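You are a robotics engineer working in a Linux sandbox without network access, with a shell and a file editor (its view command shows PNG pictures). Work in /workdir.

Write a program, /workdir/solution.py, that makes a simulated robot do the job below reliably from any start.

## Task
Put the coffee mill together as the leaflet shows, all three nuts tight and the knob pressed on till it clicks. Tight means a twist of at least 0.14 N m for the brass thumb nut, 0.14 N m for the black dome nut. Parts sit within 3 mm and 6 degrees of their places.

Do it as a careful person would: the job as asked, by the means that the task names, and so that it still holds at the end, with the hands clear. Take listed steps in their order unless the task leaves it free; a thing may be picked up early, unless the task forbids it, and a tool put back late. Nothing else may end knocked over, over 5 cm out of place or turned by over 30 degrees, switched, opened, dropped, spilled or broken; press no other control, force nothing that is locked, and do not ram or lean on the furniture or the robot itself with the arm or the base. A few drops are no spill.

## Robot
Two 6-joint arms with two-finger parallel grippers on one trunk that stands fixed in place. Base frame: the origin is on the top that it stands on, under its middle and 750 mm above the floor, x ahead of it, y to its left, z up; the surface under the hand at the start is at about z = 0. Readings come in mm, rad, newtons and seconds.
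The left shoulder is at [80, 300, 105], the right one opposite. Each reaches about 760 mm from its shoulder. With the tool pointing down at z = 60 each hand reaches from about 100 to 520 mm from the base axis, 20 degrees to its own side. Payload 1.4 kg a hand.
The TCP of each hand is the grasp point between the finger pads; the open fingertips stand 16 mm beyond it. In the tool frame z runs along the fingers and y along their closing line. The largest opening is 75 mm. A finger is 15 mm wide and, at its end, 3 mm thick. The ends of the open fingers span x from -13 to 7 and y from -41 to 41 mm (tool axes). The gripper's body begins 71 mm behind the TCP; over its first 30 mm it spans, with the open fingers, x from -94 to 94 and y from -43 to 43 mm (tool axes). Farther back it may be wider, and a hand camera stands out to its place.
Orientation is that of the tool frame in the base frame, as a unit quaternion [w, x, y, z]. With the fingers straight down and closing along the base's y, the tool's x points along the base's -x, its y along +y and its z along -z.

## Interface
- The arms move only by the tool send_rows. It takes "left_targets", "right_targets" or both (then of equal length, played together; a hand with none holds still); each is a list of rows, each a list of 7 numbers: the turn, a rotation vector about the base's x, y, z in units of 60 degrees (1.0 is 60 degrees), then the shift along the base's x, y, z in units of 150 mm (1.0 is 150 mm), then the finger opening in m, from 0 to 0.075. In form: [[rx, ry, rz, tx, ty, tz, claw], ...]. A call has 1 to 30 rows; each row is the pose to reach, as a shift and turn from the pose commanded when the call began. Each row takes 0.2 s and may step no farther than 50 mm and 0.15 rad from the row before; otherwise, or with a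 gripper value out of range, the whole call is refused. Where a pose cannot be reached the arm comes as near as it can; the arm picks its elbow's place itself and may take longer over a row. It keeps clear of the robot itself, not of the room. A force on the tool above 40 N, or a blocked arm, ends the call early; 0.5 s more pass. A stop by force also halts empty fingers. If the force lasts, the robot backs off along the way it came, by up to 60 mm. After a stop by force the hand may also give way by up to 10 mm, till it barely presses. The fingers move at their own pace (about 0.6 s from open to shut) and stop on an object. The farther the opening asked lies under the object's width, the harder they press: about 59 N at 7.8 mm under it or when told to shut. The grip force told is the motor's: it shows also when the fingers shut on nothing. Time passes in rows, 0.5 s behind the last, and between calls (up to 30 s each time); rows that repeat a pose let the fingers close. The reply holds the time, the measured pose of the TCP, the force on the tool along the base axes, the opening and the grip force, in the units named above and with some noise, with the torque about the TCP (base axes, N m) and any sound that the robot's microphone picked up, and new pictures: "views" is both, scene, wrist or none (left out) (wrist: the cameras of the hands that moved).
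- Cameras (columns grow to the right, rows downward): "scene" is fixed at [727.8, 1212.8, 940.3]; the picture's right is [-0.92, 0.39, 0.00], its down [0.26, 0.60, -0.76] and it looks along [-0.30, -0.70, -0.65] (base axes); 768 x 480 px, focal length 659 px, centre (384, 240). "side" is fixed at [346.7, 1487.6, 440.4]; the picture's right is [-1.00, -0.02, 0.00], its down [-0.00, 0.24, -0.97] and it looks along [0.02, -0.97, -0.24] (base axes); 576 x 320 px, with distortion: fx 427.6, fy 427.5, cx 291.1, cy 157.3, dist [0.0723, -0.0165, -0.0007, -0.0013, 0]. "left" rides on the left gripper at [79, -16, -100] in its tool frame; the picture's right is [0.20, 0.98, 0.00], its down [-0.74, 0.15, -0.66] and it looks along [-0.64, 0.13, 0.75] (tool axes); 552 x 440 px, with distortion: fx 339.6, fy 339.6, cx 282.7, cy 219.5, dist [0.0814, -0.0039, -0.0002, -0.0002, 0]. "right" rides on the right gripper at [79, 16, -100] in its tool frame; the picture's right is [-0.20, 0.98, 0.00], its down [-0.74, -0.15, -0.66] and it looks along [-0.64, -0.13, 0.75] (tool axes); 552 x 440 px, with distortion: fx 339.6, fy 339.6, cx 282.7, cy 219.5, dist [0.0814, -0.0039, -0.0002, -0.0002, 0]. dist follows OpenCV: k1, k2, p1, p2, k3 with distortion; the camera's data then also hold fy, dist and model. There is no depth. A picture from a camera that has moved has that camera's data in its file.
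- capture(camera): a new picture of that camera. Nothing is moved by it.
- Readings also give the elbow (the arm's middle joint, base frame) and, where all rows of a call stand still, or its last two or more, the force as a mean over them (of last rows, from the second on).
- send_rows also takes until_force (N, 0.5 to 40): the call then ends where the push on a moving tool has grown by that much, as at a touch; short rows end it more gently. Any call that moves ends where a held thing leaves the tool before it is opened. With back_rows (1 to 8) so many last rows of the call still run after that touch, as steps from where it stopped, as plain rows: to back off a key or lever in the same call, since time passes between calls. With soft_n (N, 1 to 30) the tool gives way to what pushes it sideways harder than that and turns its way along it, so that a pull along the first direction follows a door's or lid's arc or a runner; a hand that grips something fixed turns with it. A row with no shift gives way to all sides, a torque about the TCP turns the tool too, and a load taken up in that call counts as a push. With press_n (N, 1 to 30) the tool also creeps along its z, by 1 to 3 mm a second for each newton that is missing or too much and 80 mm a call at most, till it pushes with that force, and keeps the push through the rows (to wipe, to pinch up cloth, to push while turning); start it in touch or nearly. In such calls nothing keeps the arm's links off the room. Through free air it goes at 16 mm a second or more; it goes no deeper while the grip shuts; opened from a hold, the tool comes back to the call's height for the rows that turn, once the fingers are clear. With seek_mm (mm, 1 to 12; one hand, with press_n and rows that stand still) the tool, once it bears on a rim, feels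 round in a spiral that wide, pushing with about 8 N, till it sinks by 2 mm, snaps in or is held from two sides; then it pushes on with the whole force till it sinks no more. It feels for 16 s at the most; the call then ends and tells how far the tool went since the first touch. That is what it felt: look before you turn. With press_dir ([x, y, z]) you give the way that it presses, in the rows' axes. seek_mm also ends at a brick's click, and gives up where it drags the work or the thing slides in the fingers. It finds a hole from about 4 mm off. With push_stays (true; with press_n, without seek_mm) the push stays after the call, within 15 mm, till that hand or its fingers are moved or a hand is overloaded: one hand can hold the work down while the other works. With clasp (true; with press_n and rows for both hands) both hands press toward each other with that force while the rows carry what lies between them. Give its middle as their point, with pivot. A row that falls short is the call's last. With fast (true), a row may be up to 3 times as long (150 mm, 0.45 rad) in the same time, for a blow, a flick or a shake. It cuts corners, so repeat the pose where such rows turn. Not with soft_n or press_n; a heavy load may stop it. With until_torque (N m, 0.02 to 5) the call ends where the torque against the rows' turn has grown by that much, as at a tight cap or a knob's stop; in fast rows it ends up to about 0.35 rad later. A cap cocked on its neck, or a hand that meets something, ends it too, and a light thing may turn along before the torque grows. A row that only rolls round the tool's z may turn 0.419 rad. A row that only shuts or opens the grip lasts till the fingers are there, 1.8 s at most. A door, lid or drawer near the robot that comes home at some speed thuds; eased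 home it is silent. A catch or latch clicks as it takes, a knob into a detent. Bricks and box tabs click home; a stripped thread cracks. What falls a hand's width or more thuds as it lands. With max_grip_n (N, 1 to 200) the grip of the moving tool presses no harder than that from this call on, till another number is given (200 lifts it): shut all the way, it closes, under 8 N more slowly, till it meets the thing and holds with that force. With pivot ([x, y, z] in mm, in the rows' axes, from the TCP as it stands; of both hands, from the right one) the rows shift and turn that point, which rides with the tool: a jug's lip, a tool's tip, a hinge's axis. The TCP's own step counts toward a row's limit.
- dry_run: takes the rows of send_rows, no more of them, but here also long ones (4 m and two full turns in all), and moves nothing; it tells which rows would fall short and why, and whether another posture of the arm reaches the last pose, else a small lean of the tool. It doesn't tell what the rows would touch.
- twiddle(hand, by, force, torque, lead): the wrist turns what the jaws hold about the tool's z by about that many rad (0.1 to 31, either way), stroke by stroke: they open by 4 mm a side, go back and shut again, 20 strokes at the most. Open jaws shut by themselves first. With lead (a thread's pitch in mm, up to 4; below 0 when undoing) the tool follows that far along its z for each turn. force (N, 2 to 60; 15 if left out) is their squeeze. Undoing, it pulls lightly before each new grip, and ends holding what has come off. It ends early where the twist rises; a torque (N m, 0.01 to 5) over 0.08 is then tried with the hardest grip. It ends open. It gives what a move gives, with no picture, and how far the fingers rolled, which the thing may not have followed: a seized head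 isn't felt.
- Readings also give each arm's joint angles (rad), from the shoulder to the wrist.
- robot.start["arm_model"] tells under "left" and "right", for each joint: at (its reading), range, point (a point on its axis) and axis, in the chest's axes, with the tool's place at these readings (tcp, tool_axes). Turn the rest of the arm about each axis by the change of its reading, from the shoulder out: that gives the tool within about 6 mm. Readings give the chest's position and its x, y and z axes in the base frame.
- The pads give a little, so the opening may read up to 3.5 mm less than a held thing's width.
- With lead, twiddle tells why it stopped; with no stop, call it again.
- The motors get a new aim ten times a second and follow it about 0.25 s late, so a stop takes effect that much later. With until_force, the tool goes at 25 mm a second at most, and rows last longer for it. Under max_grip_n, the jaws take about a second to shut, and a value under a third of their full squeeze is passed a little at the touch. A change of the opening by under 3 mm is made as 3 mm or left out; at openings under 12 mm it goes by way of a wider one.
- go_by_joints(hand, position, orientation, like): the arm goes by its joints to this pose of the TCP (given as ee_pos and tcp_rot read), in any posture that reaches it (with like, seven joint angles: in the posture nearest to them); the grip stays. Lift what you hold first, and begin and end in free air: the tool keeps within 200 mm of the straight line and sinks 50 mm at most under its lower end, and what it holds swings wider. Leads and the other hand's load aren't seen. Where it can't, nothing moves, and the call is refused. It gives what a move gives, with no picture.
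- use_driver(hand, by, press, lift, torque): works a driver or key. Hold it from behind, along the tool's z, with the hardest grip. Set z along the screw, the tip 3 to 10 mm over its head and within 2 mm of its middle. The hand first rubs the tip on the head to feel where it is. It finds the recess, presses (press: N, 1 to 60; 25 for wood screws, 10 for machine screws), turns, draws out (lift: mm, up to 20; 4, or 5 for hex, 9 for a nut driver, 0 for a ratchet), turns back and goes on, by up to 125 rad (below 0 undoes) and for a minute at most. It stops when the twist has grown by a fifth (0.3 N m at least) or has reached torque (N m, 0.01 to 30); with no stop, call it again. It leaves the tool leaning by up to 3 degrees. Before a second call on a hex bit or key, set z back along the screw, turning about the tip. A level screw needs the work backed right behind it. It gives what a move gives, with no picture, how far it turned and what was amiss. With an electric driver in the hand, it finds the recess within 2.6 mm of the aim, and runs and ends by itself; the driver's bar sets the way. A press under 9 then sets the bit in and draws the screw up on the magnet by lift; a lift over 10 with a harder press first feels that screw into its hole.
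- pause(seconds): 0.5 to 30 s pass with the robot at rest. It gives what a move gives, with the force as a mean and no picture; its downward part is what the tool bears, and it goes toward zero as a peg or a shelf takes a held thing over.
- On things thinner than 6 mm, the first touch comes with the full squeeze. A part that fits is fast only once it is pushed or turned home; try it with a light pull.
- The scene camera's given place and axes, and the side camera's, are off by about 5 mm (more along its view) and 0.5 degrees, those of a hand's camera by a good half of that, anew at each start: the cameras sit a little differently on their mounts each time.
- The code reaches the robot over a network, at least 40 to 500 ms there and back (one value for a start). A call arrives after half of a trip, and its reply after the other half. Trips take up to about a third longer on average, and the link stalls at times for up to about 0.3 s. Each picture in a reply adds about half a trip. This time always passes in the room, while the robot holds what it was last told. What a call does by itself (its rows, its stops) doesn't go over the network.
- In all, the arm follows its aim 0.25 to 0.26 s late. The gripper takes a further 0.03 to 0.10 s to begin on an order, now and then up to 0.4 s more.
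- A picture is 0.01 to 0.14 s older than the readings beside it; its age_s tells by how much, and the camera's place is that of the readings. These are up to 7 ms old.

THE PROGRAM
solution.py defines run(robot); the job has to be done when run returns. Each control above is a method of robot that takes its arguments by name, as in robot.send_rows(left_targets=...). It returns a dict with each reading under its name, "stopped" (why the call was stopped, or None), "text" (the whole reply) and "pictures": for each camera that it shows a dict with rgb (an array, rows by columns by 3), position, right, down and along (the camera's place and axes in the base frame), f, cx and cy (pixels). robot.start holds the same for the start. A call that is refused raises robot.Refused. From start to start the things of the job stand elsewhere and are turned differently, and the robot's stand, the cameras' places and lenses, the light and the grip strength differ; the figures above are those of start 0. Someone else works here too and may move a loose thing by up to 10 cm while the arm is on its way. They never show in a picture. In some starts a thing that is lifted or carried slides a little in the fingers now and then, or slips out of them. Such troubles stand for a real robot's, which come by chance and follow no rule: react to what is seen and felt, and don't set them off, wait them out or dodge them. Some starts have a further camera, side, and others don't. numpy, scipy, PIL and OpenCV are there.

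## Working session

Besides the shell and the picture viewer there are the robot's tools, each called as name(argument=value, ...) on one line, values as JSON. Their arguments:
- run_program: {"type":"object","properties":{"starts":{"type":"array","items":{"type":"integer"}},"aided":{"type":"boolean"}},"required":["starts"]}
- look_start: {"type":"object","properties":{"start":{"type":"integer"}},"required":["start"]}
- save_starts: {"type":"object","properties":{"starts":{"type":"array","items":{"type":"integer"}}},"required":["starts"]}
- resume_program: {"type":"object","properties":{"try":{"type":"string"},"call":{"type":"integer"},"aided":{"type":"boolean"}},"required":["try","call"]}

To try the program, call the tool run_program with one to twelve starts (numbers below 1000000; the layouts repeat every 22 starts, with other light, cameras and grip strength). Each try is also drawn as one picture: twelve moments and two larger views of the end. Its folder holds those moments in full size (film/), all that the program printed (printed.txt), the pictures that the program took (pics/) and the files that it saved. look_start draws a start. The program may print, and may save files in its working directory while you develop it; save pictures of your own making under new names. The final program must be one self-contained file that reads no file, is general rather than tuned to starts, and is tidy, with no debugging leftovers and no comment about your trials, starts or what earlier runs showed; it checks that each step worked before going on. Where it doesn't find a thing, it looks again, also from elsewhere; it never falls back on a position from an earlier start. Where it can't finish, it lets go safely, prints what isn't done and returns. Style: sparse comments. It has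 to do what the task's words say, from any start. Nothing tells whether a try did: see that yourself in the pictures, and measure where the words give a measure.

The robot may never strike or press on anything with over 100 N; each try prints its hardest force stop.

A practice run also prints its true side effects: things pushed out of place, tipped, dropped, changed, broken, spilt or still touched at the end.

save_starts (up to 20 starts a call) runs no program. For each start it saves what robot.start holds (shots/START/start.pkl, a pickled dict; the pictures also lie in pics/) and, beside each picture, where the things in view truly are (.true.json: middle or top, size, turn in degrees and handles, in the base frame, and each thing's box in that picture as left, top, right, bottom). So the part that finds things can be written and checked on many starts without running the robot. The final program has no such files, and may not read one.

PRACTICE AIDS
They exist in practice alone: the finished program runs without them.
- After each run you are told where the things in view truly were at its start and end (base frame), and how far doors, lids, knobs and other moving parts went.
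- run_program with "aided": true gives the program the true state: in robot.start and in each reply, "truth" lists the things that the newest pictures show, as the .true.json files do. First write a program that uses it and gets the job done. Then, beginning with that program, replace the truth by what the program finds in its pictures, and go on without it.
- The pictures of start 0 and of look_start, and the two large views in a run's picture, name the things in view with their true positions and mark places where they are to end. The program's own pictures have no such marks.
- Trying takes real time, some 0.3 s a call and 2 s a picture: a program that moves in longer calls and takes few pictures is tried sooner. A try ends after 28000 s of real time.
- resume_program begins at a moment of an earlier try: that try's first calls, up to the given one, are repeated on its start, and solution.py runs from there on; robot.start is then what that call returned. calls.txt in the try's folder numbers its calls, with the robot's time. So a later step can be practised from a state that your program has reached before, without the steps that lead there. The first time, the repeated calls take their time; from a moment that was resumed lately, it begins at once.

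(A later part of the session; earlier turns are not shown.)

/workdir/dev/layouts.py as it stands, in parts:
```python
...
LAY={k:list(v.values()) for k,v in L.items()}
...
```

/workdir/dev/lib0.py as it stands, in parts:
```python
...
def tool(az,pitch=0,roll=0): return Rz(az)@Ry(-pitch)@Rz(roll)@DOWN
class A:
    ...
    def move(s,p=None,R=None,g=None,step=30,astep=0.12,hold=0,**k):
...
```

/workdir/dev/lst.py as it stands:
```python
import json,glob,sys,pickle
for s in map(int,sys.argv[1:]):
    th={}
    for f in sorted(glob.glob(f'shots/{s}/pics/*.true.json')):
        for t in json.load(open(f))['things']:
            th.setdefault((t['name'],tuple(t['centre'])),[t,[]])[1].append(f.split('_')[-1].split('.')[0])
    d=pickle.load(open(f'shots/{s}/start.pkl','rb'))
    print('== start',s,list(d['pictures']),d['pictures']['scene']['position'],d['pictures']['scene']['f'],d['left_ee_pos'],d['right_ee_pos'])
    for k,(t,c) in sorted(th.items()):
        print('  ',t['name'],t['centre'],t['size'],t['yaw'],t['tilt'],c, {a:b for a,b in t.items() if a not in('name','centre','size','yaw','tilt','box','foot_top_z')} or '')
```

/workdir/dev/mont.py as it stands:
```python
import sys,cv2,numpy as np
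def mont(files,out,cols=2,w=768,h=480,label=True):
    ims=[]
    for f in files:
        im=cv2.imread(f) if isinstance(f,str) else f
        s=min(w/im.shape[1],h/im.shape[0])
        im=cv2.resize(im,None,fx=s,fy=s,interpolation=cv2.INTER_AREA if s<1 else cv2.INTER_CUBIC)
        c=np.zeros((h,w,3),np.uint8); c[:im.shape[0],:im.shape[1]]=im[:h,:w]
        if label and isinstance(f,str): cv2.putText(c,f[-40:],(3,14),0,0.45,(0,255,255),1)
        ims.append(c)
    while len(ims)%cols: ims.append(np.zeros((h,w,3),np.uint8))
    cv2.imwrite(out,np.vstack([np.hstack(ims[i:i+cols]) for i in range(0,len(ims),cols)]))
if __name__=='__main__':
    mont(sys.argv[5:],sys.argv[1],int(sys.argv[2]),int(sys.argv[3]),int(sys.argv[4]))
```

View /workdir/view/a.png

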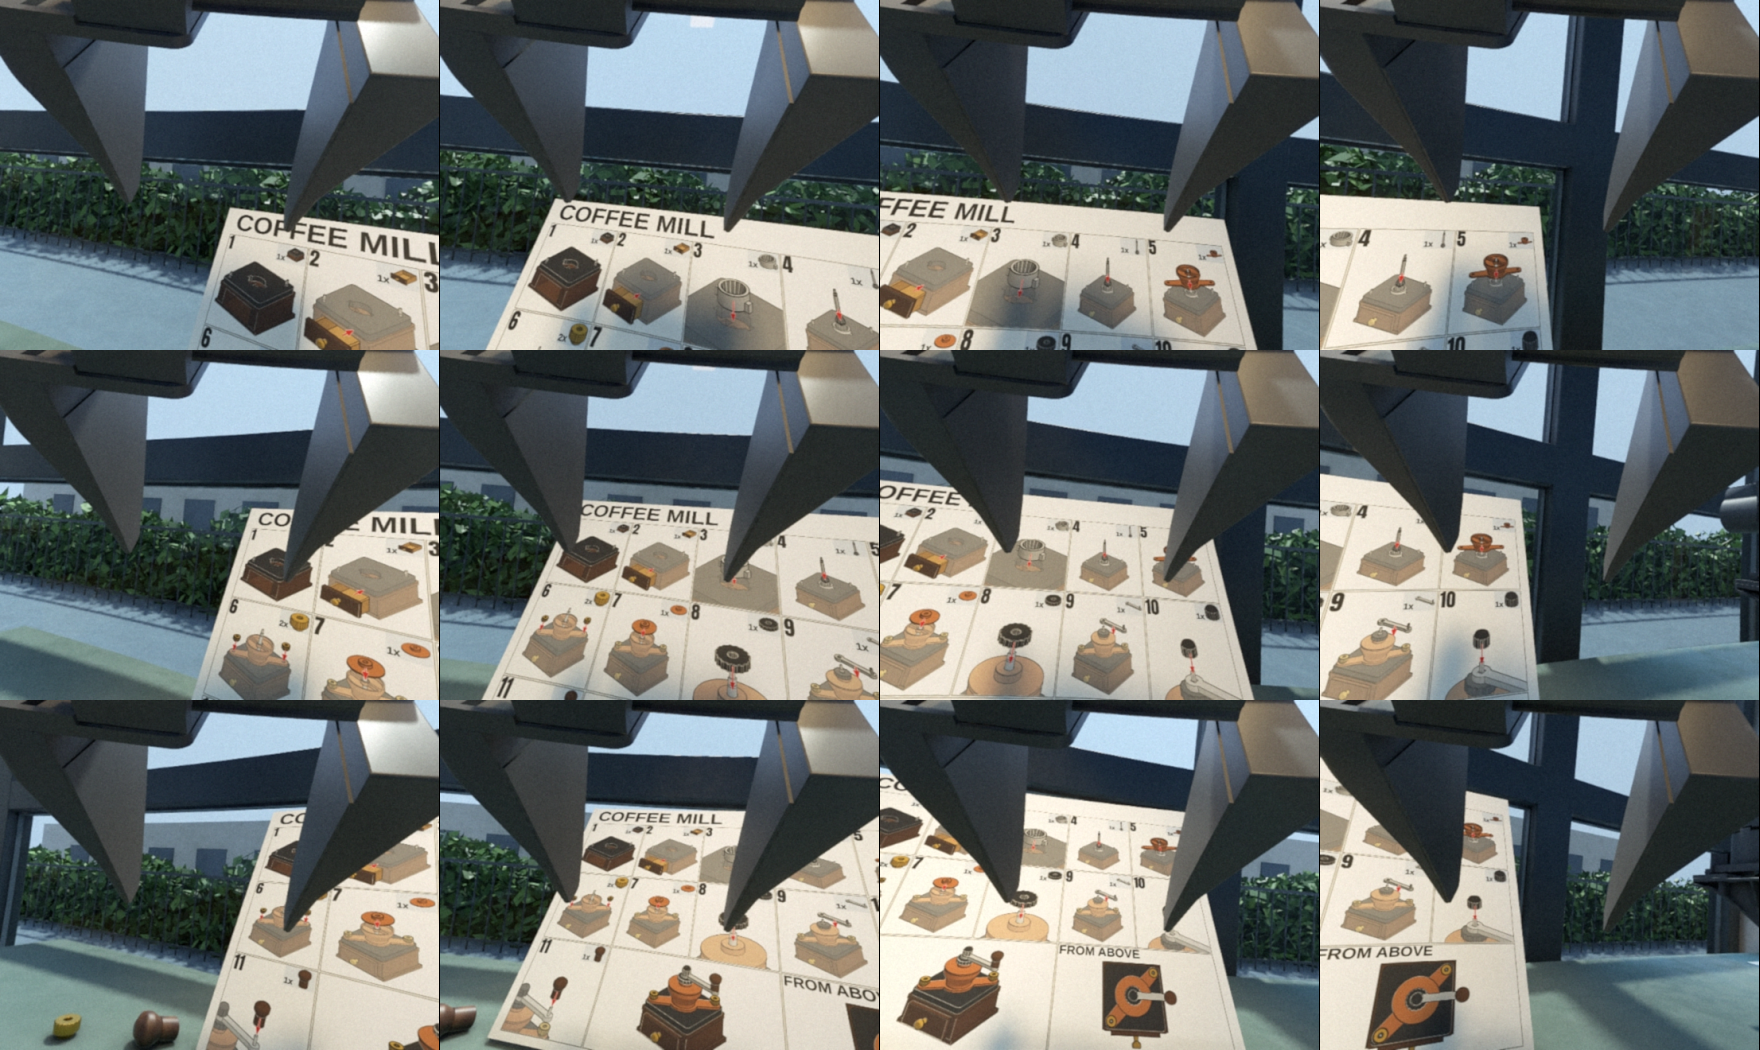

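```bash
cd /workdir; cat > solution.py <<'E'
import sys; sys.path.insert(0,'/workdir/dev')
from lib0 import *
import cv2,builtins
def run(robot):
    log=open('log.txt','w'); pr=builtins.print
    builtins.print=lambda *a,**k: pr(*a,**k,file=log,flush=True)
    a=A(robot,'left')
    a.move(a.p+[-100,0,60],tool(0,0.5))
    k=0
    for z,ys in ((225,(340,258,174,90)),(140,(90,174,258,342,426)),(70,(426,300,150))):
        for y in ys:
            x=452+z*0.505+(y-258)*0.087-45
            if z==70: x-=5
            az=np.arctan2(y-300,x-60)
            r=a.move([x,y,z+(12 if z>100 else 15)],tool(az*0.5,np.radians(42)),hold=1,views='wrist')
            cv2.imwrite('leaf%02d.png'%k,r['pictures']['left']['rgb'][::-1,::-1,::-1]);k+=1
E
```

```text
(no output)
```

run_program(starts=[4])

```text
start 4: the program ran to its end; ended at 24 s after 13 calls; force stops 0; side effects: none; picture: runs/005_start4/film.png
truly, at the start (base frame, mm): coffee mill body middle [224.0, 349.0, 47.0], turned -79.0 degrees; grounds drawer middle [164.0, 546.0, 21.0], turned 91.0 degrees; ring burr middle [-6.0, 101.0, 11.0], turned -131.0 degrees; burr spindle middle [144.0, 178.0, 63.0], turned -94.0 degrees; copper hopper middle [241.0, 719.0, 23.0], turned 14.0 degrees; hopper lid middle [362.0, 5.0, 7.0], turned -62.0 degrees; grind wheel middle [384.0, 114.0, 5.0], turned 79.0 degrees; steel crank middle [237.0, 106.0, 12.0], turned -178.0 degrees; brass thumb nut middle [360.0, 541.0, 8.0], turned -50.0 degrees; brass thumb nut middle [439.0, 595.0, 8.0], turned -44.0 degrees; black dome nut middle [359.0, 242.0, 10.0], turned 169.0 degrees; crank knob middle [474.0, 520.0, 13.0], turned 11.0 degrees; ring shelf middle [341.0, -320.0, 6.0], turned -90.0 degrees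; leaflet middle [549.0, 258.0, 133.0], turned -95.0 degrees; wooden pillar middle [176.0, -330.0, 60.0], turned -90.0 degrees; ring shelf middle [218.0, -215.0, 6.0], turned -90.0 degrees
truly, at the end (base frame, mm): coffee mill body middle [224.0, 349.0, 47.0], turned -79.0 degrees; grounds drawer middle [164.0, 546.0, 21.0], turned 91.0 degrees; ring burr middle [-6.0, 101.0, 11.0], turned -131.0 degrees; burr spindle middle [144.0, 178.0, 63.0], turned -94.0 degrees; copper hopper middle [241.0, 719.0, 23.0], turned 14.0 degrees; hopper lid middle [362.0, 5.0, 7.0], turned -62.0 degrees; grind wheel middle [384.0, 114.0, 5.0], turned 79.0 degrees; steel crank middle [237.0, 106.0, 12.0], turned -178.0 degrees; brass thumb nut middle [360.0, 541.0, 8.0], turned -50.0 degrees; brass thumb nut middle [439.0, 595.0, 8.0], turned -44.0 degrees; black dome nut middle [359.0, 242.0, 10.0], turned 169.0 degrees; crank knob middle [474.0, 520.0, 13.0], turned 11.0 degrees; ring shelf middle [341.0, -320.0, 6.0], turned -90.0 degrees; leaflet middle [549.0, 258.0, 133.0], turned -95.0 degrees; wooden pillar middle [176.0, -330.0, 60.0], turned -90.0 degrees; ring shelf middle [218.0, -215.0, 6.0], turned -90.0 degrees
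```

```bash
cd /workdir; python3 - <<'E'
import cv2,glob,sys
sys.path.insert(0,'dev')
from mont import mont
fs=sorted(glob.glob('runs/005_start4/leaf*.png'))
mont([cv2.imread(f)[170:] for f in fs],'view/a.png',3,660,324)
E
```

```text
(no output)
```

View /workdir/view/a.png

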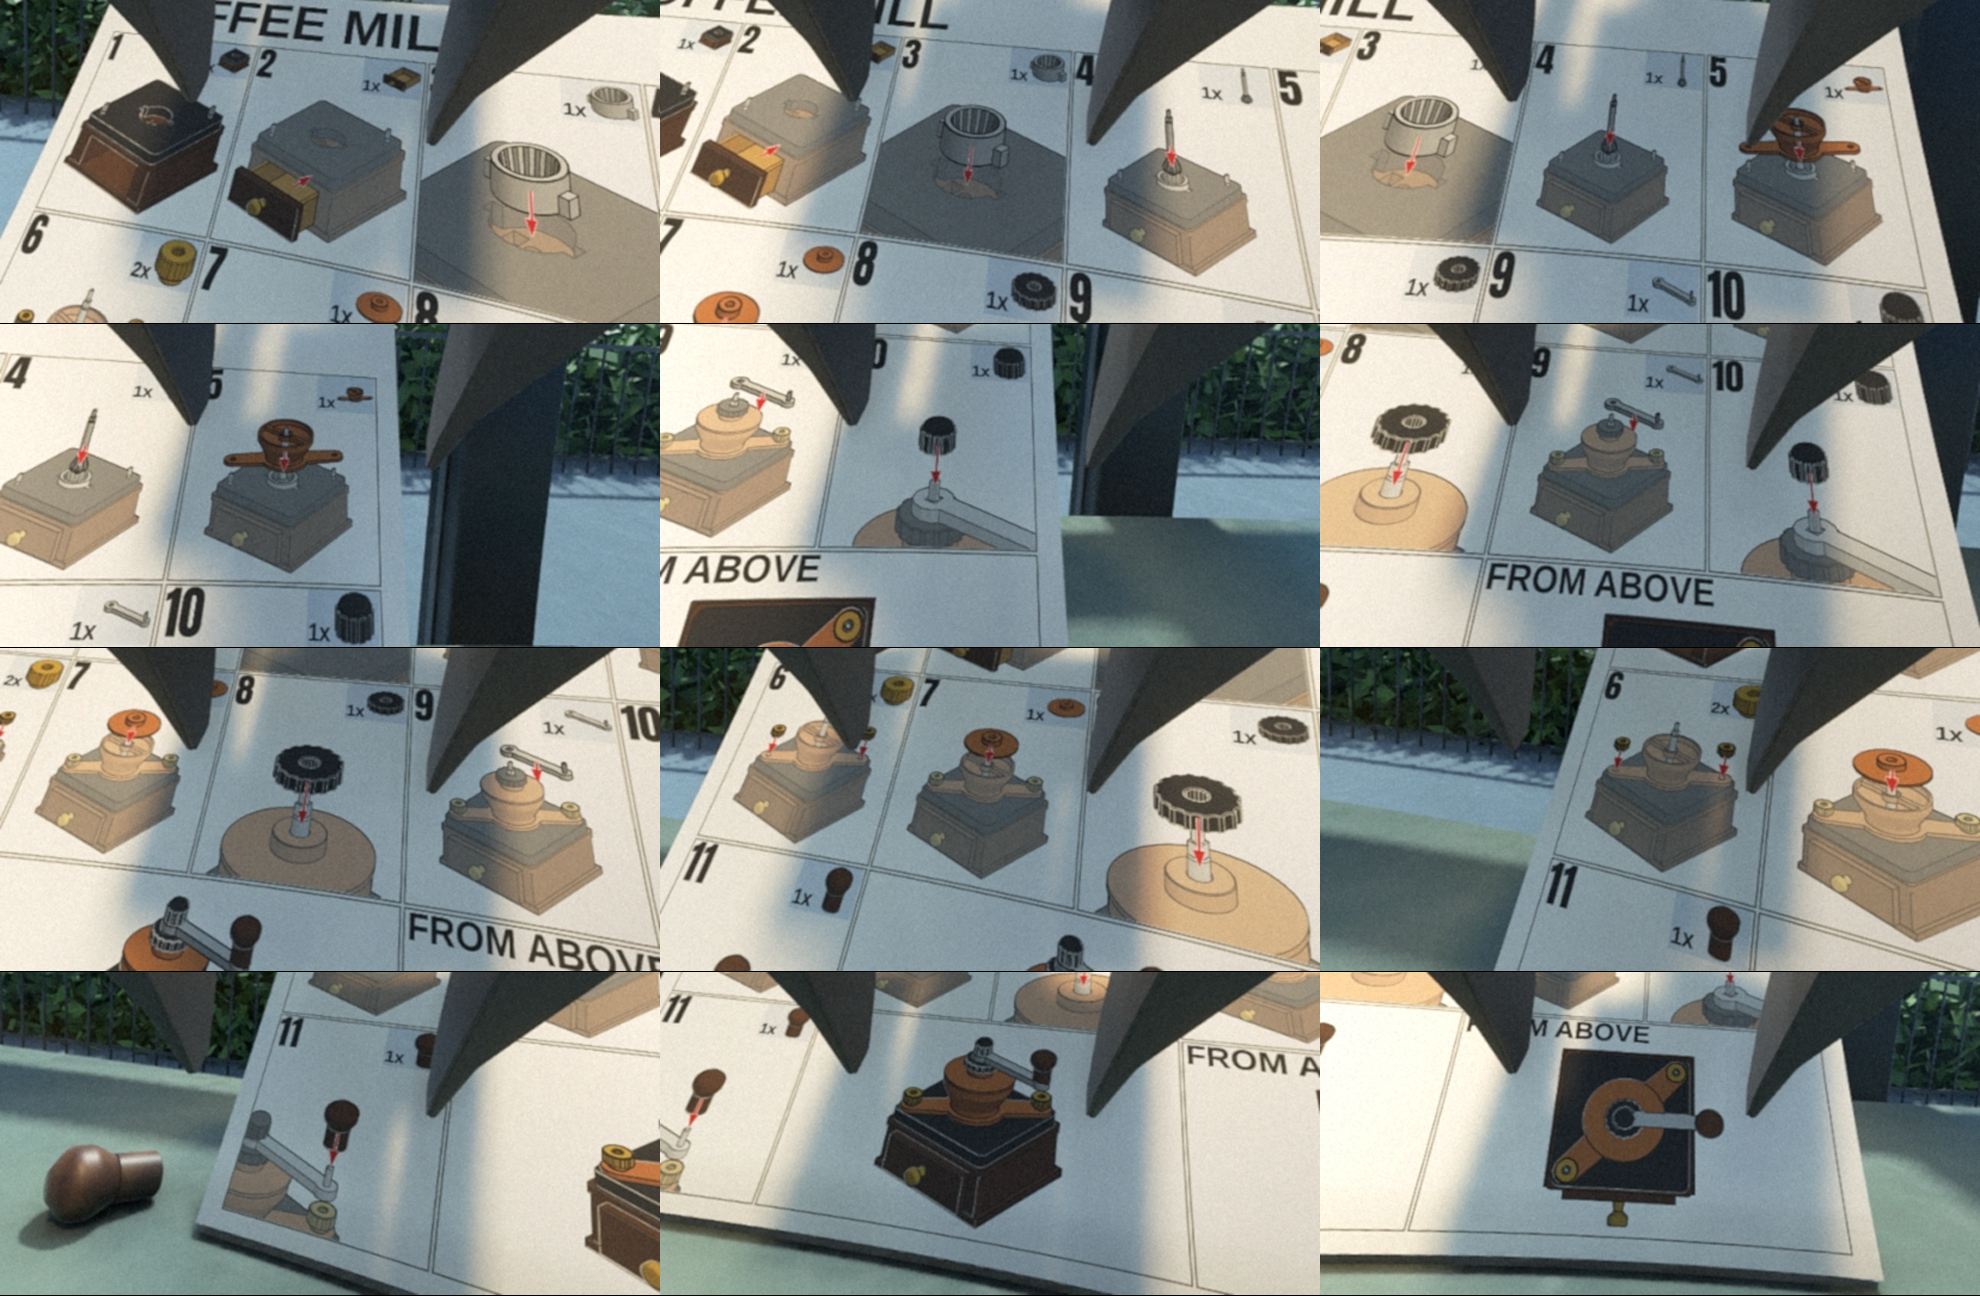

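```bash
cd /workdir
cat > dev/lib0.py <<'E'
import numpy as np, time, pickle, builtins, cv2
from scipy.spatial.transform import Rotation as Ro
np.set_printoptions(precision=2,suppress=True,linewidth=200)
def rv(v): return Ro.from_rotvec(v).as_matrix()
def logr(R): return Ro.from_matrix(R).as_rotvec()
def qmat(q): return Ro.from_quat([q[1],q[2],q[3],q[0]]).as_matrix()
def matq(R):
    q=Ro.from_matrix(R).as_quat(); return [float(q[3]),float(q[0]),float(q[1]),float(q[2])]
DOWN=np.diag([-1.,1,-1])
def Rz(a): c,s=np.cos(a),np.sin(a); return np.array([[c,-s,0],[s,c,0],[0,0,1.]])
def Ry(a): c,s=np.cos(a),np.sin(a); return np.array([[c,0,s],[0,1.,0],[-s,0,c]])
def Rx(a): c,s=np.cos(a),np.sin(a); return np.array([[1.,0,0],[0,c,-s],[0,s,c]])
def tool(az,pitch=0,roll=0,lat=0): return Rz(az)@Ry(-pitch)@Rx(lat)@Rz(roll)@DOWN
SG={'left':1,'right':-1}
H=np.pi/2
def canon(h,j):
    s=SG[h]; return np.array([-s*j[0],j[1],j[3],j[4],s*(j[5]-H),s*j[6]])
def lims(h):
    lo=np.array([-3.019 if h=='left' else -2.583,-1.536,.035,-1.536,-1.536,-2.059]);hi=np.array([2.583 if h=='left' else 3.019,2.059,3.054,1.536,1.536,2.059]);return lo,hi
def fk(h,q,all=False):
    R=Rz(q[0]);p=np.array([60,300*SG[h],105.])+R@[20,0,0];P=[p]
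    R=R@Ry(q[1]);p=p+R@[0,0,264.03];P.append(p)
    R=R@Ry(q[2]-H);p=p+R@[244.98,0,60.03];P.append(p)
    R=R@Ry(q[3]-H);p=p+R@[0,0,-74.];P.append(p)
    R=R@Rx(q[4])@Rz(q[5]);p=p+R@[-44.,0,-166.3]
    return (p,R@DOWN,P) if all else (p,R@DOWN)
L1=264.03;L2=np.hypot(244.98,60.03);B2=np.arctan2(60.03,244.98)
def ik(h,p,R,margin=0.03):
    W=np.array(p)-R@[44,0,166.3]-[60,300*SG[h],105]
    az=np.arctan2(W[1],W[0]);M=Rz(-az)@R@DOWN
    ph=-np.arcsin(np.clip(M[1,2],-1,1));th=np.arctan2(M[0,2],M[2,2]);ps=np.arctan2(M[1,0],M[1,1])
    x=np.hypot(W[0],W[1])-20+74*np.sin(th);z=W[2]+74*np.cos(th);d=np.hypot(x,z)
    if d>L1+L2-.5 or d<60: return None
    q2=np.arctan2(x,z)-np.arccos((L1*L1+d*d-L2*L2)/(2*L1*d))
    q4=np.pi-np.arccos((L1*L1+L2*L2-d*d)/(2*L1*L2))+B2
    q=np.array([az,q2,q4,th+np.pi-q2-q4,ph,ps]);lo,hi=lims(h)
    return q if (q>lo+margin).all() and (q<hi-margin).all() else None
LOG=[]
def quiet():
    log=open('log.txt','w'); pr=builtins.print
    builtins.print=lambda *a,**k: pr(*a,**k,file=log,flush=True)
def dump(): pickle.dump(LOG,open('log.pkl','wb'))
class A:
    def __init__(s,robot,h):
        s.r=robot;s.h=h;s.last=robot.start;s.p,s.R=s.pose();s.g=min(.075,robot.start[h+'_width']/1000)
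    def pose(s,r=None):
        r=r or s.last
        return np.array(r[s.h+'_ee_pos']),qmat(r[s.h+'_tcp_rot'])
    def q(s): return canon(s.h,s.last[s.h+'_joint angles'])
    def show(s,tag=''):
        r=s.last;p,R=s.pose();h=s.h;qc=ik(h,s.p,s.R,-.1)
        LOG.append(dict(tag=tag,hand=h,r=r,p=s.p.copy(),R=s.R.copy(),g=s.g))
        print(len(LOG)-1,tag,'t%.1f'%r['time_s'],'p',p.round(1),'dp',(p-s.p).round(1),'dq',None if qc is None else ((s.q()-qc)*1000).round(0),'F',r[h+'_force'],'T',r[h+'_torque'],'w',r[h+'_width'],r[h+'_grip_force'],r['stopped'] or '')
    def rows(s,poses,tag='M',**k):
        rows=[[*map(float,logr(R@s.R.T)/np.radians(60)),*map(float,(p-s.p)/150),float(s.g)] for p,R in poses]
        s.last=s.r.send_rows(**{s.h+'_targets':rows},**k);s.p,s.R=poses[-1];s.show(tag)
        return s.last
    def move(s,p=None,R=None,g=None,step=30,astep=0.12,hold=0,**k):
        p=s.p if p is None else np.array(p,float);R=s.R if R is None else R
        if g is not None: s.g=g
        d=p-s.p;w=logr(R@s.R.T)
        n=int(max(1,np.ceil(np.linalg.norm(d)/step),np.ceil(np.linalg.norm(w)/astep)))
        n=min(n,30-hold)
        return s.rows([(s.p+d*min(i,n)/n,rv(w*min(i,n)/n)@s.R) for i in range(1,n+1+hold)],**k)
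    def jmove(s,qs,hold=1,**k):
        q=ik(s.h,s.p,s.R,-.1);path=[]
        for q1 in qs:
            n=1
            while True:
                ps=[fk(s.h,q+(q1-q)*i/n) for i in range(n+1)]
                if all(np.linalg.norm(a[0]-b[0])<42 and np.linalg.norm(logr(a[1]@b[1].T))<.135 for a,b in zip(ps,ps[1:])): break
                n+=1
            path+=ps[1:];q=q1
        path+=[path[-1]]*hold
        while len(path)>22:
            s.rows(path[:20]);path=path[20:]
        return s.rows(path,**k)
    def snap(s,cam=None,tag='S'):
        s.last=s.r.capture(camera=cam or s.h);s.show(tag);return s.last
def truth(r,name): return [t for t in r['truth'] if t['name']==name]
E
cat > dev/t_ik.py <<'E'
from lib0 import *
for s in range(4):
    d=pickle.load(open(f'/workdir/shots/{s}/start.pkl','rb'))
    for h in SG:
        q=canon(h,d[h+'_joint angles']);p,R=fk(h,q)
        print(p-d[h+'_ee_pos'],logr(R@qmat(d[h+'_tcp_rot']).T)*1000,(ik(h,p,R)-q)*1000)
q=np.array([.3,.2,1.5,.4,.5,-1.1]);print(ik('left',*fk('left',q))-q)
# highest TCP for pitch, by radius
for pitch in (0,5,10,15,20,30,45,60,80):
    row=[]
    for r in range(100,780,40):
        zs=[z for z in range(0,420,5) if ik('left',[60+r,300,z],tool(0,np.radians(pitch))) is not None]
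        row.append('%3d'%max(zs) if zs else '  -')
    print('%2d'%pitch,' '.join(row))
print('  ',' '.join('%3d'%r for r in range(100,780,40)))
E
cd dev; python3 t_ik.py
```

```text
[ 0.25 -0.19 -0.34] [ 0.36 -0.56  0.03] [-0. -0. -0.  0. -0.  0.]
[-0.04 -0.22 -0.17] [-1.33  0.67  0.97] [-0.  0. -0. -0. -0.  0.]
[-0.1  -0.17 -0.19] [0.48 1.44 0.06] [-0. -0.  0. -0. -0.  0.]
[ 0.14  0.07 -0.16] [-1.46  0.44 -0.06] [ 0.  0. -0.  0.  0. -0.]
[-0.16 -0.23 -0.01] [ 0.22 -0.69  0.04] [ 0.  0. -0.  0. -0. -0.]
[0.18 0.11 0.35] [0.61 0.45 0.92] [-0. -0.  0. -0. -0.  0.]
[ 0.22 -0.26  0.3 ] [ 1.39 -1.55  0.04] [-0.  0.  0. -0. -0.  0.]
[ 0.41  0.04 -0.08] [-1.26 -1.58  0.96] [-0.  0.  0. -0. -0.  0.]
[-0.  0. -0. -0.  0.  0.]
 0 140 155 165 170 170 160 145 120  85  25   -   -   -   -   -   -   -
 5 150 170 180 190 190 180 170 150 120  70   -   -   -   -   -   -   -
10 160 180 200 205 210 205 195 175 150 110  45   -   -   -   -   -   -
15 170 195 215 225 230 230 220 205 180 145  90   -   -   -   -   -   -
20 180 210 235 245 250 250 245 230 210 180 130  50   -   -   -   -   -
30 215 250 270 290 295 300 295 285 265 240 200 145  65   -   -   -   -
45 275 315 340 360 370 370 370 360 345 320 290 250 200 130  25   -   -
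60   - 395 415 415 415 415 415 415 415 395 370 335 300 250 190  95   -
80   -   - 415 415 415 415 415 415 415 415 415 415 415 375 330 270 175
   100 140 180 220 260 300 340 380 420 460 500 540 580 620 660 700 740
```

```bash
cd /workdir; python3 dev/lst.py 7 29 17 39| cut -c1-80; cat >> dev/lib0.py <<'E'
def grip_pts():
    P=[]
    for z in np.linspace(-71,16,8):
        k=(16-z)/87
        for x in(-13-25*k,0,7+25*k):
            for y in(-41-10*k,-37,37,41+10*k): P.append([x,y,z])
    for z in(-71,-100):
        for x in np.linspace(-94,60,6):
            for y in(-60,-30,0,30,60):P.append([x,y,z])
    for x in(60,100):
        for y in(-35,0,35):P.append([x,y,-90])
    return np.array(P)
GP=grip_pts()
def clear(h,q,things,m=15):
    p,R,J=fk(h,q,True);P=p+GP@R.T
    rad=np.zeros(len(P));
    ex=np.array([J[1]+(J[2]-J[1])*t for t in(0,.25,.5,.75,1)]+[J[3],(J[3]+p)/2]+[J[0]+(J[1]-J[0])*t for t in(.5,.75)])
    P=np.vstack([P,ex]);rad=np.r_[rad,[45]*len(ex)]
    if (P[:,2]-rad).min()<m: return False
    if (np.hypot(P[:,0],P[:,1])-rad).min()<70: return False
    for t in things:
        L=(P-t['centre'])@Rz(np.radians(t['yaw']));s=np.array(t['size'])/2
        if t['name']=='crank knob': s=np.array([25,25,15])
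        if t['name']=='leaflet':
            d=np.maximum(np.abs(L[:,0])-s[0],np.maximum((-L[:,1]-s[1]+P[:,2]*.505)*.89,P[:,2]-265))
        else: d=np.linalg.norm(np.maximum(np.abs(L)-s,0),axis=1)
        if (d-rad).min()<m: return False
    return True
CAMP={'left':np.array([79,-16,-100.]),'right':np.array([79,16,-100.])}
def camR(h):
    s=SG[h];M=np.array([[.2*s,.98,0],[-.74,.15*s,-.66],[-.64,.13*s,.755]]).T
    u,_,v=np.linalg.svd(M);return u@v
def view_pose(h,c,R,d,v=120):
    ray=np.array([0,(v-219.5)/339.6,1]);ray/=np.linalg.norm(ray)
    return c-R@(CAMP[h]+camR(h)@ray*d)
def safe_goto(a,q1,things,**k):
    q0=ik(a.h,a.p,a.R,-.1)
    ok=lambda u,v: all(clear(a.h,u+(v-u)*t,things,8) for t in np.linspace(0,1,25)[1:])
    if ok(q0,q1): return a.jmove([q1],**k)
    up=lambda q,t:q+(np.array([q[0],-.1,1.3,1.1,0,q[5]])-q)*t
    for t in(.2,.35,.5,.7,1):
        u,v=up(q0,t),up(q1,t)
        if ok(q0,u) and ok(u,v) and ok(v,q1): return a.jmove([u,v,q1],**k)
    print('no path');return None
E
cat > solution.py <<'E'
import sys; sys.path.insert(0,'/workdir/dev')
from lib0 import *
from layouts import LAY
def run(robot):
    quiet()
    a=A(robot,'left')
    b=truth(robot.start,'coffee mill body')[0]
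    th=[v for v in LAY.values() if any(t['name']==b['name'] and np.allclose(t['centre'],b['centre'],atol=2) for t in v)][0]
    rng=np.random.default_rng(0)
    done=set()
    for t in sorted(th,key=lambda t:np.arctan2(t['centre'][1]-300,t['centre'][0]-60)):
        if t['name'] in('leaflet','ring shelf','wooden pillar','spindle block') or t['name'] in done: continue
        done.add(t['name'])
        c=np.array(t['centre']);az=np.arctan2(c[1]-300,c[0]-60)
        big=max(t['size'])>60
        cand=[]
        for i in range(500):
            R=tool(az,rng.uniform(-.5,1.0),rng.uniform(-2,2),rng.uniform(-.7,.7))
            for d in range(130 if not big else 170,300,10):
                p=view_pose('left',c,R,d,135 if not big else 125);q=ik('left',p,R,.06)
                if q is not None and clear('left',q,th,14):
                    v=p+R@CAMP['left']-c;cand.append((d,q,v/np.linalg.norm(v)));break
        n=12 if t['name']=='coffee mill body' else 6
        ch=[]
        for i in range(n):
            if not cand: break
            sc=[(min([np.linalg.norm(x[2]-y[2]) for y in ch]) if ch else x[2][2]*5)-x[0]/250 for x in cand]
            ch.append(cand.pop(int(np.argmax(sc))))
        for d,q,v in sorted(ch,key=lambda x:x[1][5]):
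            if safe_goto(a,q,th,hold=2) is not None:
                a.snap(tag='S '+t['name']);print('   d',d,v)
        dump()
E
```

```text
== start 7 ['scene', 'right', 'left', 'side'] [-420.2 1029.1  725. ] 560.2 [393.
   black dome nut [242.0, 138.0, 10.0] [22.0, 22.0, 20.0] 58.0 0 ['left', 'right
   brass thumb nut [297.0, 560.0, 8.0] [22.0, 22.0, 15.0] -168.0 0 ['left', 'rig
   brass thumb nut [343.0, 512.0, 8.0] [22.0, 22.0, 15.0] -96.0 0 ['left', 'righ
   burr spindle [130.0, 155.0, 63.0] [25.0, 25.0, 113.0] -102.0 0 ['left', 'righ
   coffee mill body [295.0, 343.0, 47.0] [140.0, 138.0, 93.0] 75.0 0 ['left', 'r
   copper hopper [95.0, 775.0, 23.0] [127.0, 127.0, 46.0] 45.0 0 ['left', 'right
   crank knob [303.0, 789.0, 13.0] [29.0, 29.0, 40.0] 74.0 81 ['left', 'right', 
   grind wheel [168.0, 31.0, 5.0] [40.0, 40.0, 10.0] 66.0 0 ['left', 'right', 's
   grounds drawer [126.0, 547.0, 21.0] [104.0, 136.0, 42.0] -57.0 0 ['left', 'ri
   hopper lid [198.0, -95.0, 7.0] [82.0, 82.0, 14.0] -35.0 0 ['left', 'right', '
   leaflet [523.0, 281.0, 133.0] [420.0, 193.0, 265.0] -94.0 0 ['left', 'right',
   ring burr [307.0, 132.0, 11.0] [53.0, 42.0, 22.0] -87.0 0 ['left', 'right', '
   ring shelf [341.0, -370.0, 6.0] [133.0, 119.0, 12.0] -90.0 0 ['left', 'right'
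   steel crank [369.0, 10.0, 12.0] [106.0, 24.0, 24.0] -161.0 0 ['left', 'right'
   wooden pillar [228.0, -430.0, 60.0] [18.0, 18.0, 100.0] -90.0 0 ['left', 'rig
   wooden pillar [228.0, -380.0, 60.0] [18.0, 18.0, 100.0] -90.0 0 ['left', 'rig
== start 29 ['scene', 'right', 'left', 'side'] [-376.9  890.7  914.3] 546.9 [393
   brass thumb nut [297.0, 560.0, 8.0] [22.0, 22.0, 15.0] -168.0 0 ['left', 'rig
   brass thumb nut [343.0, 512.0, 8.0] [22.0, 22.0, 15.0] -96.0 0 ['left', 'righ
   burr spindle [130.0, 155.0, 63.0] [25.0, 25.0, 113.0] -102.0 0 ['left', 'righ
   coffee mill body [295.0, 343.0, 47.0] [140.0, 138.0, 93.0] 75.0 0 ['left', 'r
   copper hopper [95.0, 775.0, 23.0] [127.0, 127.0, 46.0] 45.0 0 ['left', 'right
   crank knob [303.0, 789.0, 13.0] [29.0, 29.0, 40.0] 74.0 81 ['left', 'right', 
   grind wheel [168.0, 31.0, 5.0] [40.0, 40.0, 10.0] 66.0 0 ['left', 'right', 's
   grounds drawer [126.0, 547.0, 21.0] [104.0, 136.0, 42.0] -57.0 0 ['left', 'ri
   hopper lid [198.0, -95.0, 7.0] [82.0, 82.0, 14.0] -35.0 0 ['left', 'right', '
   leaflet [523.0, 281.0, 133.0] [420.0, 193.0, 265.0] -94.0 0 ['left', 'right',
   ring burr [307.0, 132.0, 11.0] [53.0, 42.0, 22.0] -87.0 0 ['left', 'right', '
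   ring shelf [218.0, -265.0, 6.0] [133.0, 119.0, 12.0] -90.0 0 ['left', 'right'
   ring shelf [341.0, -370.0, 6.0] [133.0, 119.0, 12.0] -90.0 0 ['left', 'right'
   steel crank [369.0, 10.0, 12.0] [106.0, 24.0, 24.0] -161.0 0 ['left', 'right'
   wooden pillar [228.0, -430.0, 60.0] [18.0, 18.0, 100.0] -90.0 0 ['left', 'rig
   wooden pillar [228.0, -380.0, 60.0] [18.0, 18.0, 100.0] -90.0 0 ['left', 'rig
== start 17 ['scene', 'right', 'left', 'side'] [-183.4 1222.6 1318.1] 645.6 [396
   black dome nut [210.0, 94.0, 10.0] [22.0, 22.0, 20.0] 92.0 0 ['left', 'right'
   brass thumb nut [-1.0, 459.0, 8.0] [22.0, 22.0, 15.0] 147.0 0 ['left', 'right
   brass thumb nut [392.0, 626.0, 8.0] [22.0, 22.0, 15.0] 160.0 0 ['left', 'righ
   burr spindle [279.0, 173.0, 63.0] [25.0, 25.0, 113.0] -90.0 0 ['left', 'right
   coffee mill body [224.0, 350.0, 47.0] [140.0, 138.0, 93.0] 90.0 0 ['left', 'r
   copper hopper [226.0, 821.0, 23.0] [127.0, 127.0, 46.0] 65.0 0 ['left', 'righ
   crank knob [46.0, 593.0, 13.0] [29.0, 29.0, 40.0] -12.0 81 ['left', 'right', 
   grind wheel [111.0, 164.0, 5.0] [40.0, 40.0, 10.0] -124.0 0 ['left', 'right',
   grounds drawer [202.0, 500.0, 21.0] [104.0, 136.0, 42.0] -87.0 0 ['left', 'ri
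   hopper lid [388.0, 14.0, 7.0] [82.0, 82.0, 14.0] -3.0 0 ['left', 'right', 'sc
   leaflet [535.0, 379.0, 133.0] [420.0, 193.0, 265.0] -91.0 0 ['left', 'right',
   ring burr [370.0, 282.0, 11.0] [53.0, 42.0, 22.0] -8.0 0 ['left', 'right', 's
   ring shelf [341.0, -320.0, 6.0] [133.0, 119.0, 12.0] -90.0 0 ['left', 'right'
   steel crank [215.0, 34.0, 12.0] [106.0, 24.0, 24.0] 19.0 0 ['left', 'right', 
   wooden pillar [228.0, -380.0, 60.0] [18.0, 18.0, 100.0] -90.0 0 ['left', 'rig
   wooden pillar [228.0, -330.0, 60.0] [18.0, 18.0, 100.0] -90.0 0 ['left', 'rig
== start 39 ['scene', 'right', 'left', 'side'] [-227.7 1138.7  880.1] 587.0 [396
   black dome nut [210.0, 94.0, 10.0] [22.0, 22.0, 20.0] 92.0 0 ['left', 'right'
   brass thumb nut [-1.0, 459.0, 8.0] [22.0, 22.0, 15.0] 147.0 0 ['left', 'right
   brass thumb nut [392.0, 626.0, 8.0] [22.0, 22.0, 15.0] 160.0 0 ['left', 'righ
   burr spindle [279.0, 173.0, 63.0] [25.0, 25.0, 113.0] -90.0 0 ['left', 'right
   coffee mill body [224.0, 350.0, 47.0] [140.0, 138.0, 93.0] 90.0 0 ['left', 'r
   copper hopper [226.0, 821.0, 23.0] [127.0, 127.0, 46.0] 65.0 0 ['left', 'righ
   crank knob [46.0, 593.0, 13.0] [29.0, 29.0, 40.0] -12.0 81 ['left', 'right', 
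   grind wheel [111.0, 164.0, 5.0] [40.0, 40.0, 10.0] -124.0 0 ['left', 'right',
   grounds drawer [202.0, 500.0, 21.0] [104.0, 136.0, 42.0] -87.0 0 ['left', 'ri
   hopper lid [388.0, 14.0, 7.0] [82.0, 82.0, 14.0] -3.0 0 ['left', 'right', 'sc
   leaflet [535.0, 379.0, 133.0] [420.0, 193.0, 265.0] -91.0 0 ['left', 'right',
   ring burr [370.0, 282.0, 11.0] [53.0, 42.0, 22.0] -8.0 0 ['left', 'right', 's
   ring shelf [341.0, -320.0, 6.0] [133.0, 119.0, 12.0] -90.0 0 ['left', 'right'
   steel crank [215.0, 34.0, 12.0] [106.0, 24.0, 24.0] 19.0 0 ['left', 'right', 
   wooden pillar [228.0, -380.0, 60.0] [18.0, 18.0, 100.0] -90.0 0 ['left', 'rig
   wooden pillar [228.0, -330.0, 60.0] [18.0, 18.0, 100.0] -90.0 0 ['left', 'rig
```

run_program(starts=[7], aided=true)

```text
start 7: the program crashed; ended at 7 s after 3 calls; force stops 0; side effects: none; picture: runs/006_start7/film.png
truly, at the start (base frame, mm): coffee mill body middle [295.0, 343.0, 47.0], turned 75.0 degrees; grounds drawer middle [126.0, 547.0, 21.0], turned -57.0 degrees; ring burr middle [307.0, 132.0, 11.0], turned -87.0 degrees; burr spindle middle [130.0, 155.0, 63.0], turned -102.0 degrees; copper hopper middle [95.0, 775.0, 23.0], turned 45.0 degrees; hopper lid middle [198.0, -95.0, 7.0], turned -35.0 degrees; grind wheel middle [168.0, 31.0, 5.0], turned 66.0 degrees; steel crank middle [369.0, 10.0, 12.0], turned -161.0 degrees; brass thumb nut middle [343.0, 512.0, 8.0], turned -96.0 degrees; brass thumb nut middle [297.0, 560.0, 8.0], turned -168.0 degrees; black dome nut middle [242.0, 138.0, 10.0], turned 58.0 degrees; crank knob middle [303.0, 789.0, 13.0], turned 74.0 degrees; leaflet middle [523.0, 281.0, 133.0], turned -94.0 degrees; ring shelf middle [341.0, -370.0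, 6.0], turned -90.0 degrees; wooden pillar middle [228.0, -380.0, 60.0], turned -90.0 degrees; wooden pillar middle [228.0, -430.0, 60.0], turned -90.0 degrees
truly, at the end (base frame, mm): coffee mill body middle [295.0, 343.0, 47.0], turned 75.0 degrees; grounds drawer middle [126.0, 547.0, 21.0], turned -57.0 degrees; ring burr middle [307.0, 132.0, 11.0], turned -87.0 degrees; copper hopper middle [95.0, 775.0, 23.0], turned 45.0 degrees; hopper lid middle [198.0, -95.0, 7.0], turned -35.0 degrees; grind wheel middle [168.0, 31.0, 5.0], turned 66.0 degrees; steel crank middle [369.0, 10.0, 12.0], turned -161.0 degrees; brass thumb nut middle [343.0, 512.0, 8.0], turned -96.0 degrees; brass thumb nut middle [297.0, 560.0, 8.0], turned -168.0 degrees; black dome nut middle [242.0, 138.0, 10.0], turned 58.0 degrees; crank knob middle [303.0, 789.0, 13.0], turned 74.0 degrees; ring shelf middle [341.0, -370.0, 6.0], turned -90.0 degrees; ring shelf middle [218.0, -265.0, 6.0], turned -90.0 degrees; wooden pillar middle [228.0, -380.0, 60.0], turned -90.0 degrees; wooden pillar middle [228.0, -430.0, 60.0], turned -90.0 degrees; wooden pillar middle [176.0, -380.0, 60.0], turned -90.0 degrees
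Traceback (most recent call last):
  File "solution.py", line 31, in run
    a.snap(tag='S '+t['name']);print('   d',d,v)
  File "/workdir/dev/lib0.py", line 79, in snap
    s.last=s.r.capture(camera=cam or s.h);s.show(tag);return s.last
  File "/workdir/dev/lib0.py", line 51, in show
    r=s.last;p,R=s.pose();h=s.h;qc=ik(h,s.p,s.R,-.1)
  File "/workdir/dev/lib0.py", line 48, in pose
    return np.array(r[s.h+'_ee_pos']),qmat(r[s.h+'_tcp_rot'])
KeyError: 'left_ee_pos'
```

```bash
cd /workdir; cat runs/006_start7/log.txt; python3 - <<'E'
import re
s=open('dev/lib0.py').read()
s=s.replace("s.last=s.r.capture(camera=cam or s.h);s.show(tag);return s.last","c=s.r.capture(camera=cam or s.h);s.last={**s.last,**c};s.show(tag);return s.last")
s=s.replace("LOG=[]\n","LOG=[]\n",1)
open('dev/lib0.py','w').write(s)
s=open('solution.py').read()
s=s.replace("print('   d',d,v)","print('   d',d,v,a.last['text'][:200] if len(LOG)<5 else '')")
open('solution.py','w').write(s)
E
```

```text
0 M t5.0 p [263.4 -66.7 108.4] dp [ 0.7  1.9 -1.1] dq [ 2. -3. 10. -4.  4.  2.] F [-1.7, 3.6, -1.8] T [0.0, -0.02, 0.05] w 75.1 0.0 
1 M t6.6 p [219.2 -83.6  56.4] dp [-0.7  2.5  0.8] dq [  1. -14.  21. -10.   4.   3.] F [-0.2, 0.1, 0.7] T [0.05, 0.0, -0.03] w 75.1 0.0 
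```

run_program(starts=[7], aided=true)

```text
start 7: the program ran to its end; ended at 107 s after 101 calls; force stops 0; side effects: none; picture: runs/007_start7/film.png
truly, at the start (base frame, mm): coffee mill body middle [295.0, 343.0, 47.0], turned 75.0 degrees; grounds drawer middle [126.0, 547.0, 21.0], turned -57.0 degrees; ring burr middle [307.0, 132.0, 11.0], turned -87.0 degrees; burr spindle middle [130.0, 155.0, 63.0], turned -102.0 degrees; copper hopper middle [95.0, 775.0, 23.0], turned 45.0 degrees; hopper lid middle [198.0, -95.0, 7.0], turned -35.0 degrees; grind wheel middle [168.0, 31.0, 5.0], turned 66.0 degrees; steel crank middle [369.0, 10.0, 12.0], turned -161.0 degrees; brass thumb nut middle [343.0, 512.0, 8.0], turned -96.0 degrees; brass thumb nut middle [297.0, 560.0, 8.0], turned -168.0 degrees; black dome nut middle [242.0, 138.0, 10.0], turned 58.0 degrees; crank knob middle [303.0, 789.0, 13.0], turned 74.0 degrees; leaflet middle [523.0, 281.0, 133.0], turned -94.0 degrees; ring shelf middle [341.0, -370.0, 6.0], turned -90.0 degrees; wooden pillar middle [228.0, -380.0, 60.0], turned -90.0 degrees; wooden pillar middle [228.0, -430.0, 60.0], turned -90.0 degrees
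truly, at the end (base frame, mm): coffee mill body middle [295.0, 343.0, 47.0], turned 75.0 degrees; grounds drawer middle [126.0, 547.0, 21.0], turned -57.0 degrees; ring burr middle [307.0, 132.0, 11.0], turned -87.0 degrees; copper hopper middle [95.0, 775.0, 23.0], turned 45.0 degrees; hopper lid middle [198.0, -95.0, 7.0], turned -35.0 degrees; grind wheel middle [168.0, 31.0, 5.0], turned 66.0 degrees; steel crank middle [369.0, 10.0, 12.0], turned -161.0 degrees; brass thumb nut middle [343.0, 512.0, 8.0], turned -96.0 degrees; brass thumb nut middle [297.0, 560.0, 8.0], turned -168.0 degrees; black dome nut middle [242.0, 138.0, 10.0], turned 58.0 degrees; crank knob middle [303.0, 789.0, 13.0], turned 74.0 degrees; ring shelf middle [341.0, -370.0, 6.0], turned -90.0 degrees; wooden pillar middle [228.0, -380.0, 60.0], turned -90.0 degrees; wooden pillar middle [228.0, -430.0, 60.0], turned -90.0 degrees; ring shelf middle [218.0, -265.0, 6.0], turned -90.0 degrees; wooden pillar middle [176.0, -380.0, 60.0], turned -90.0 degrees
```

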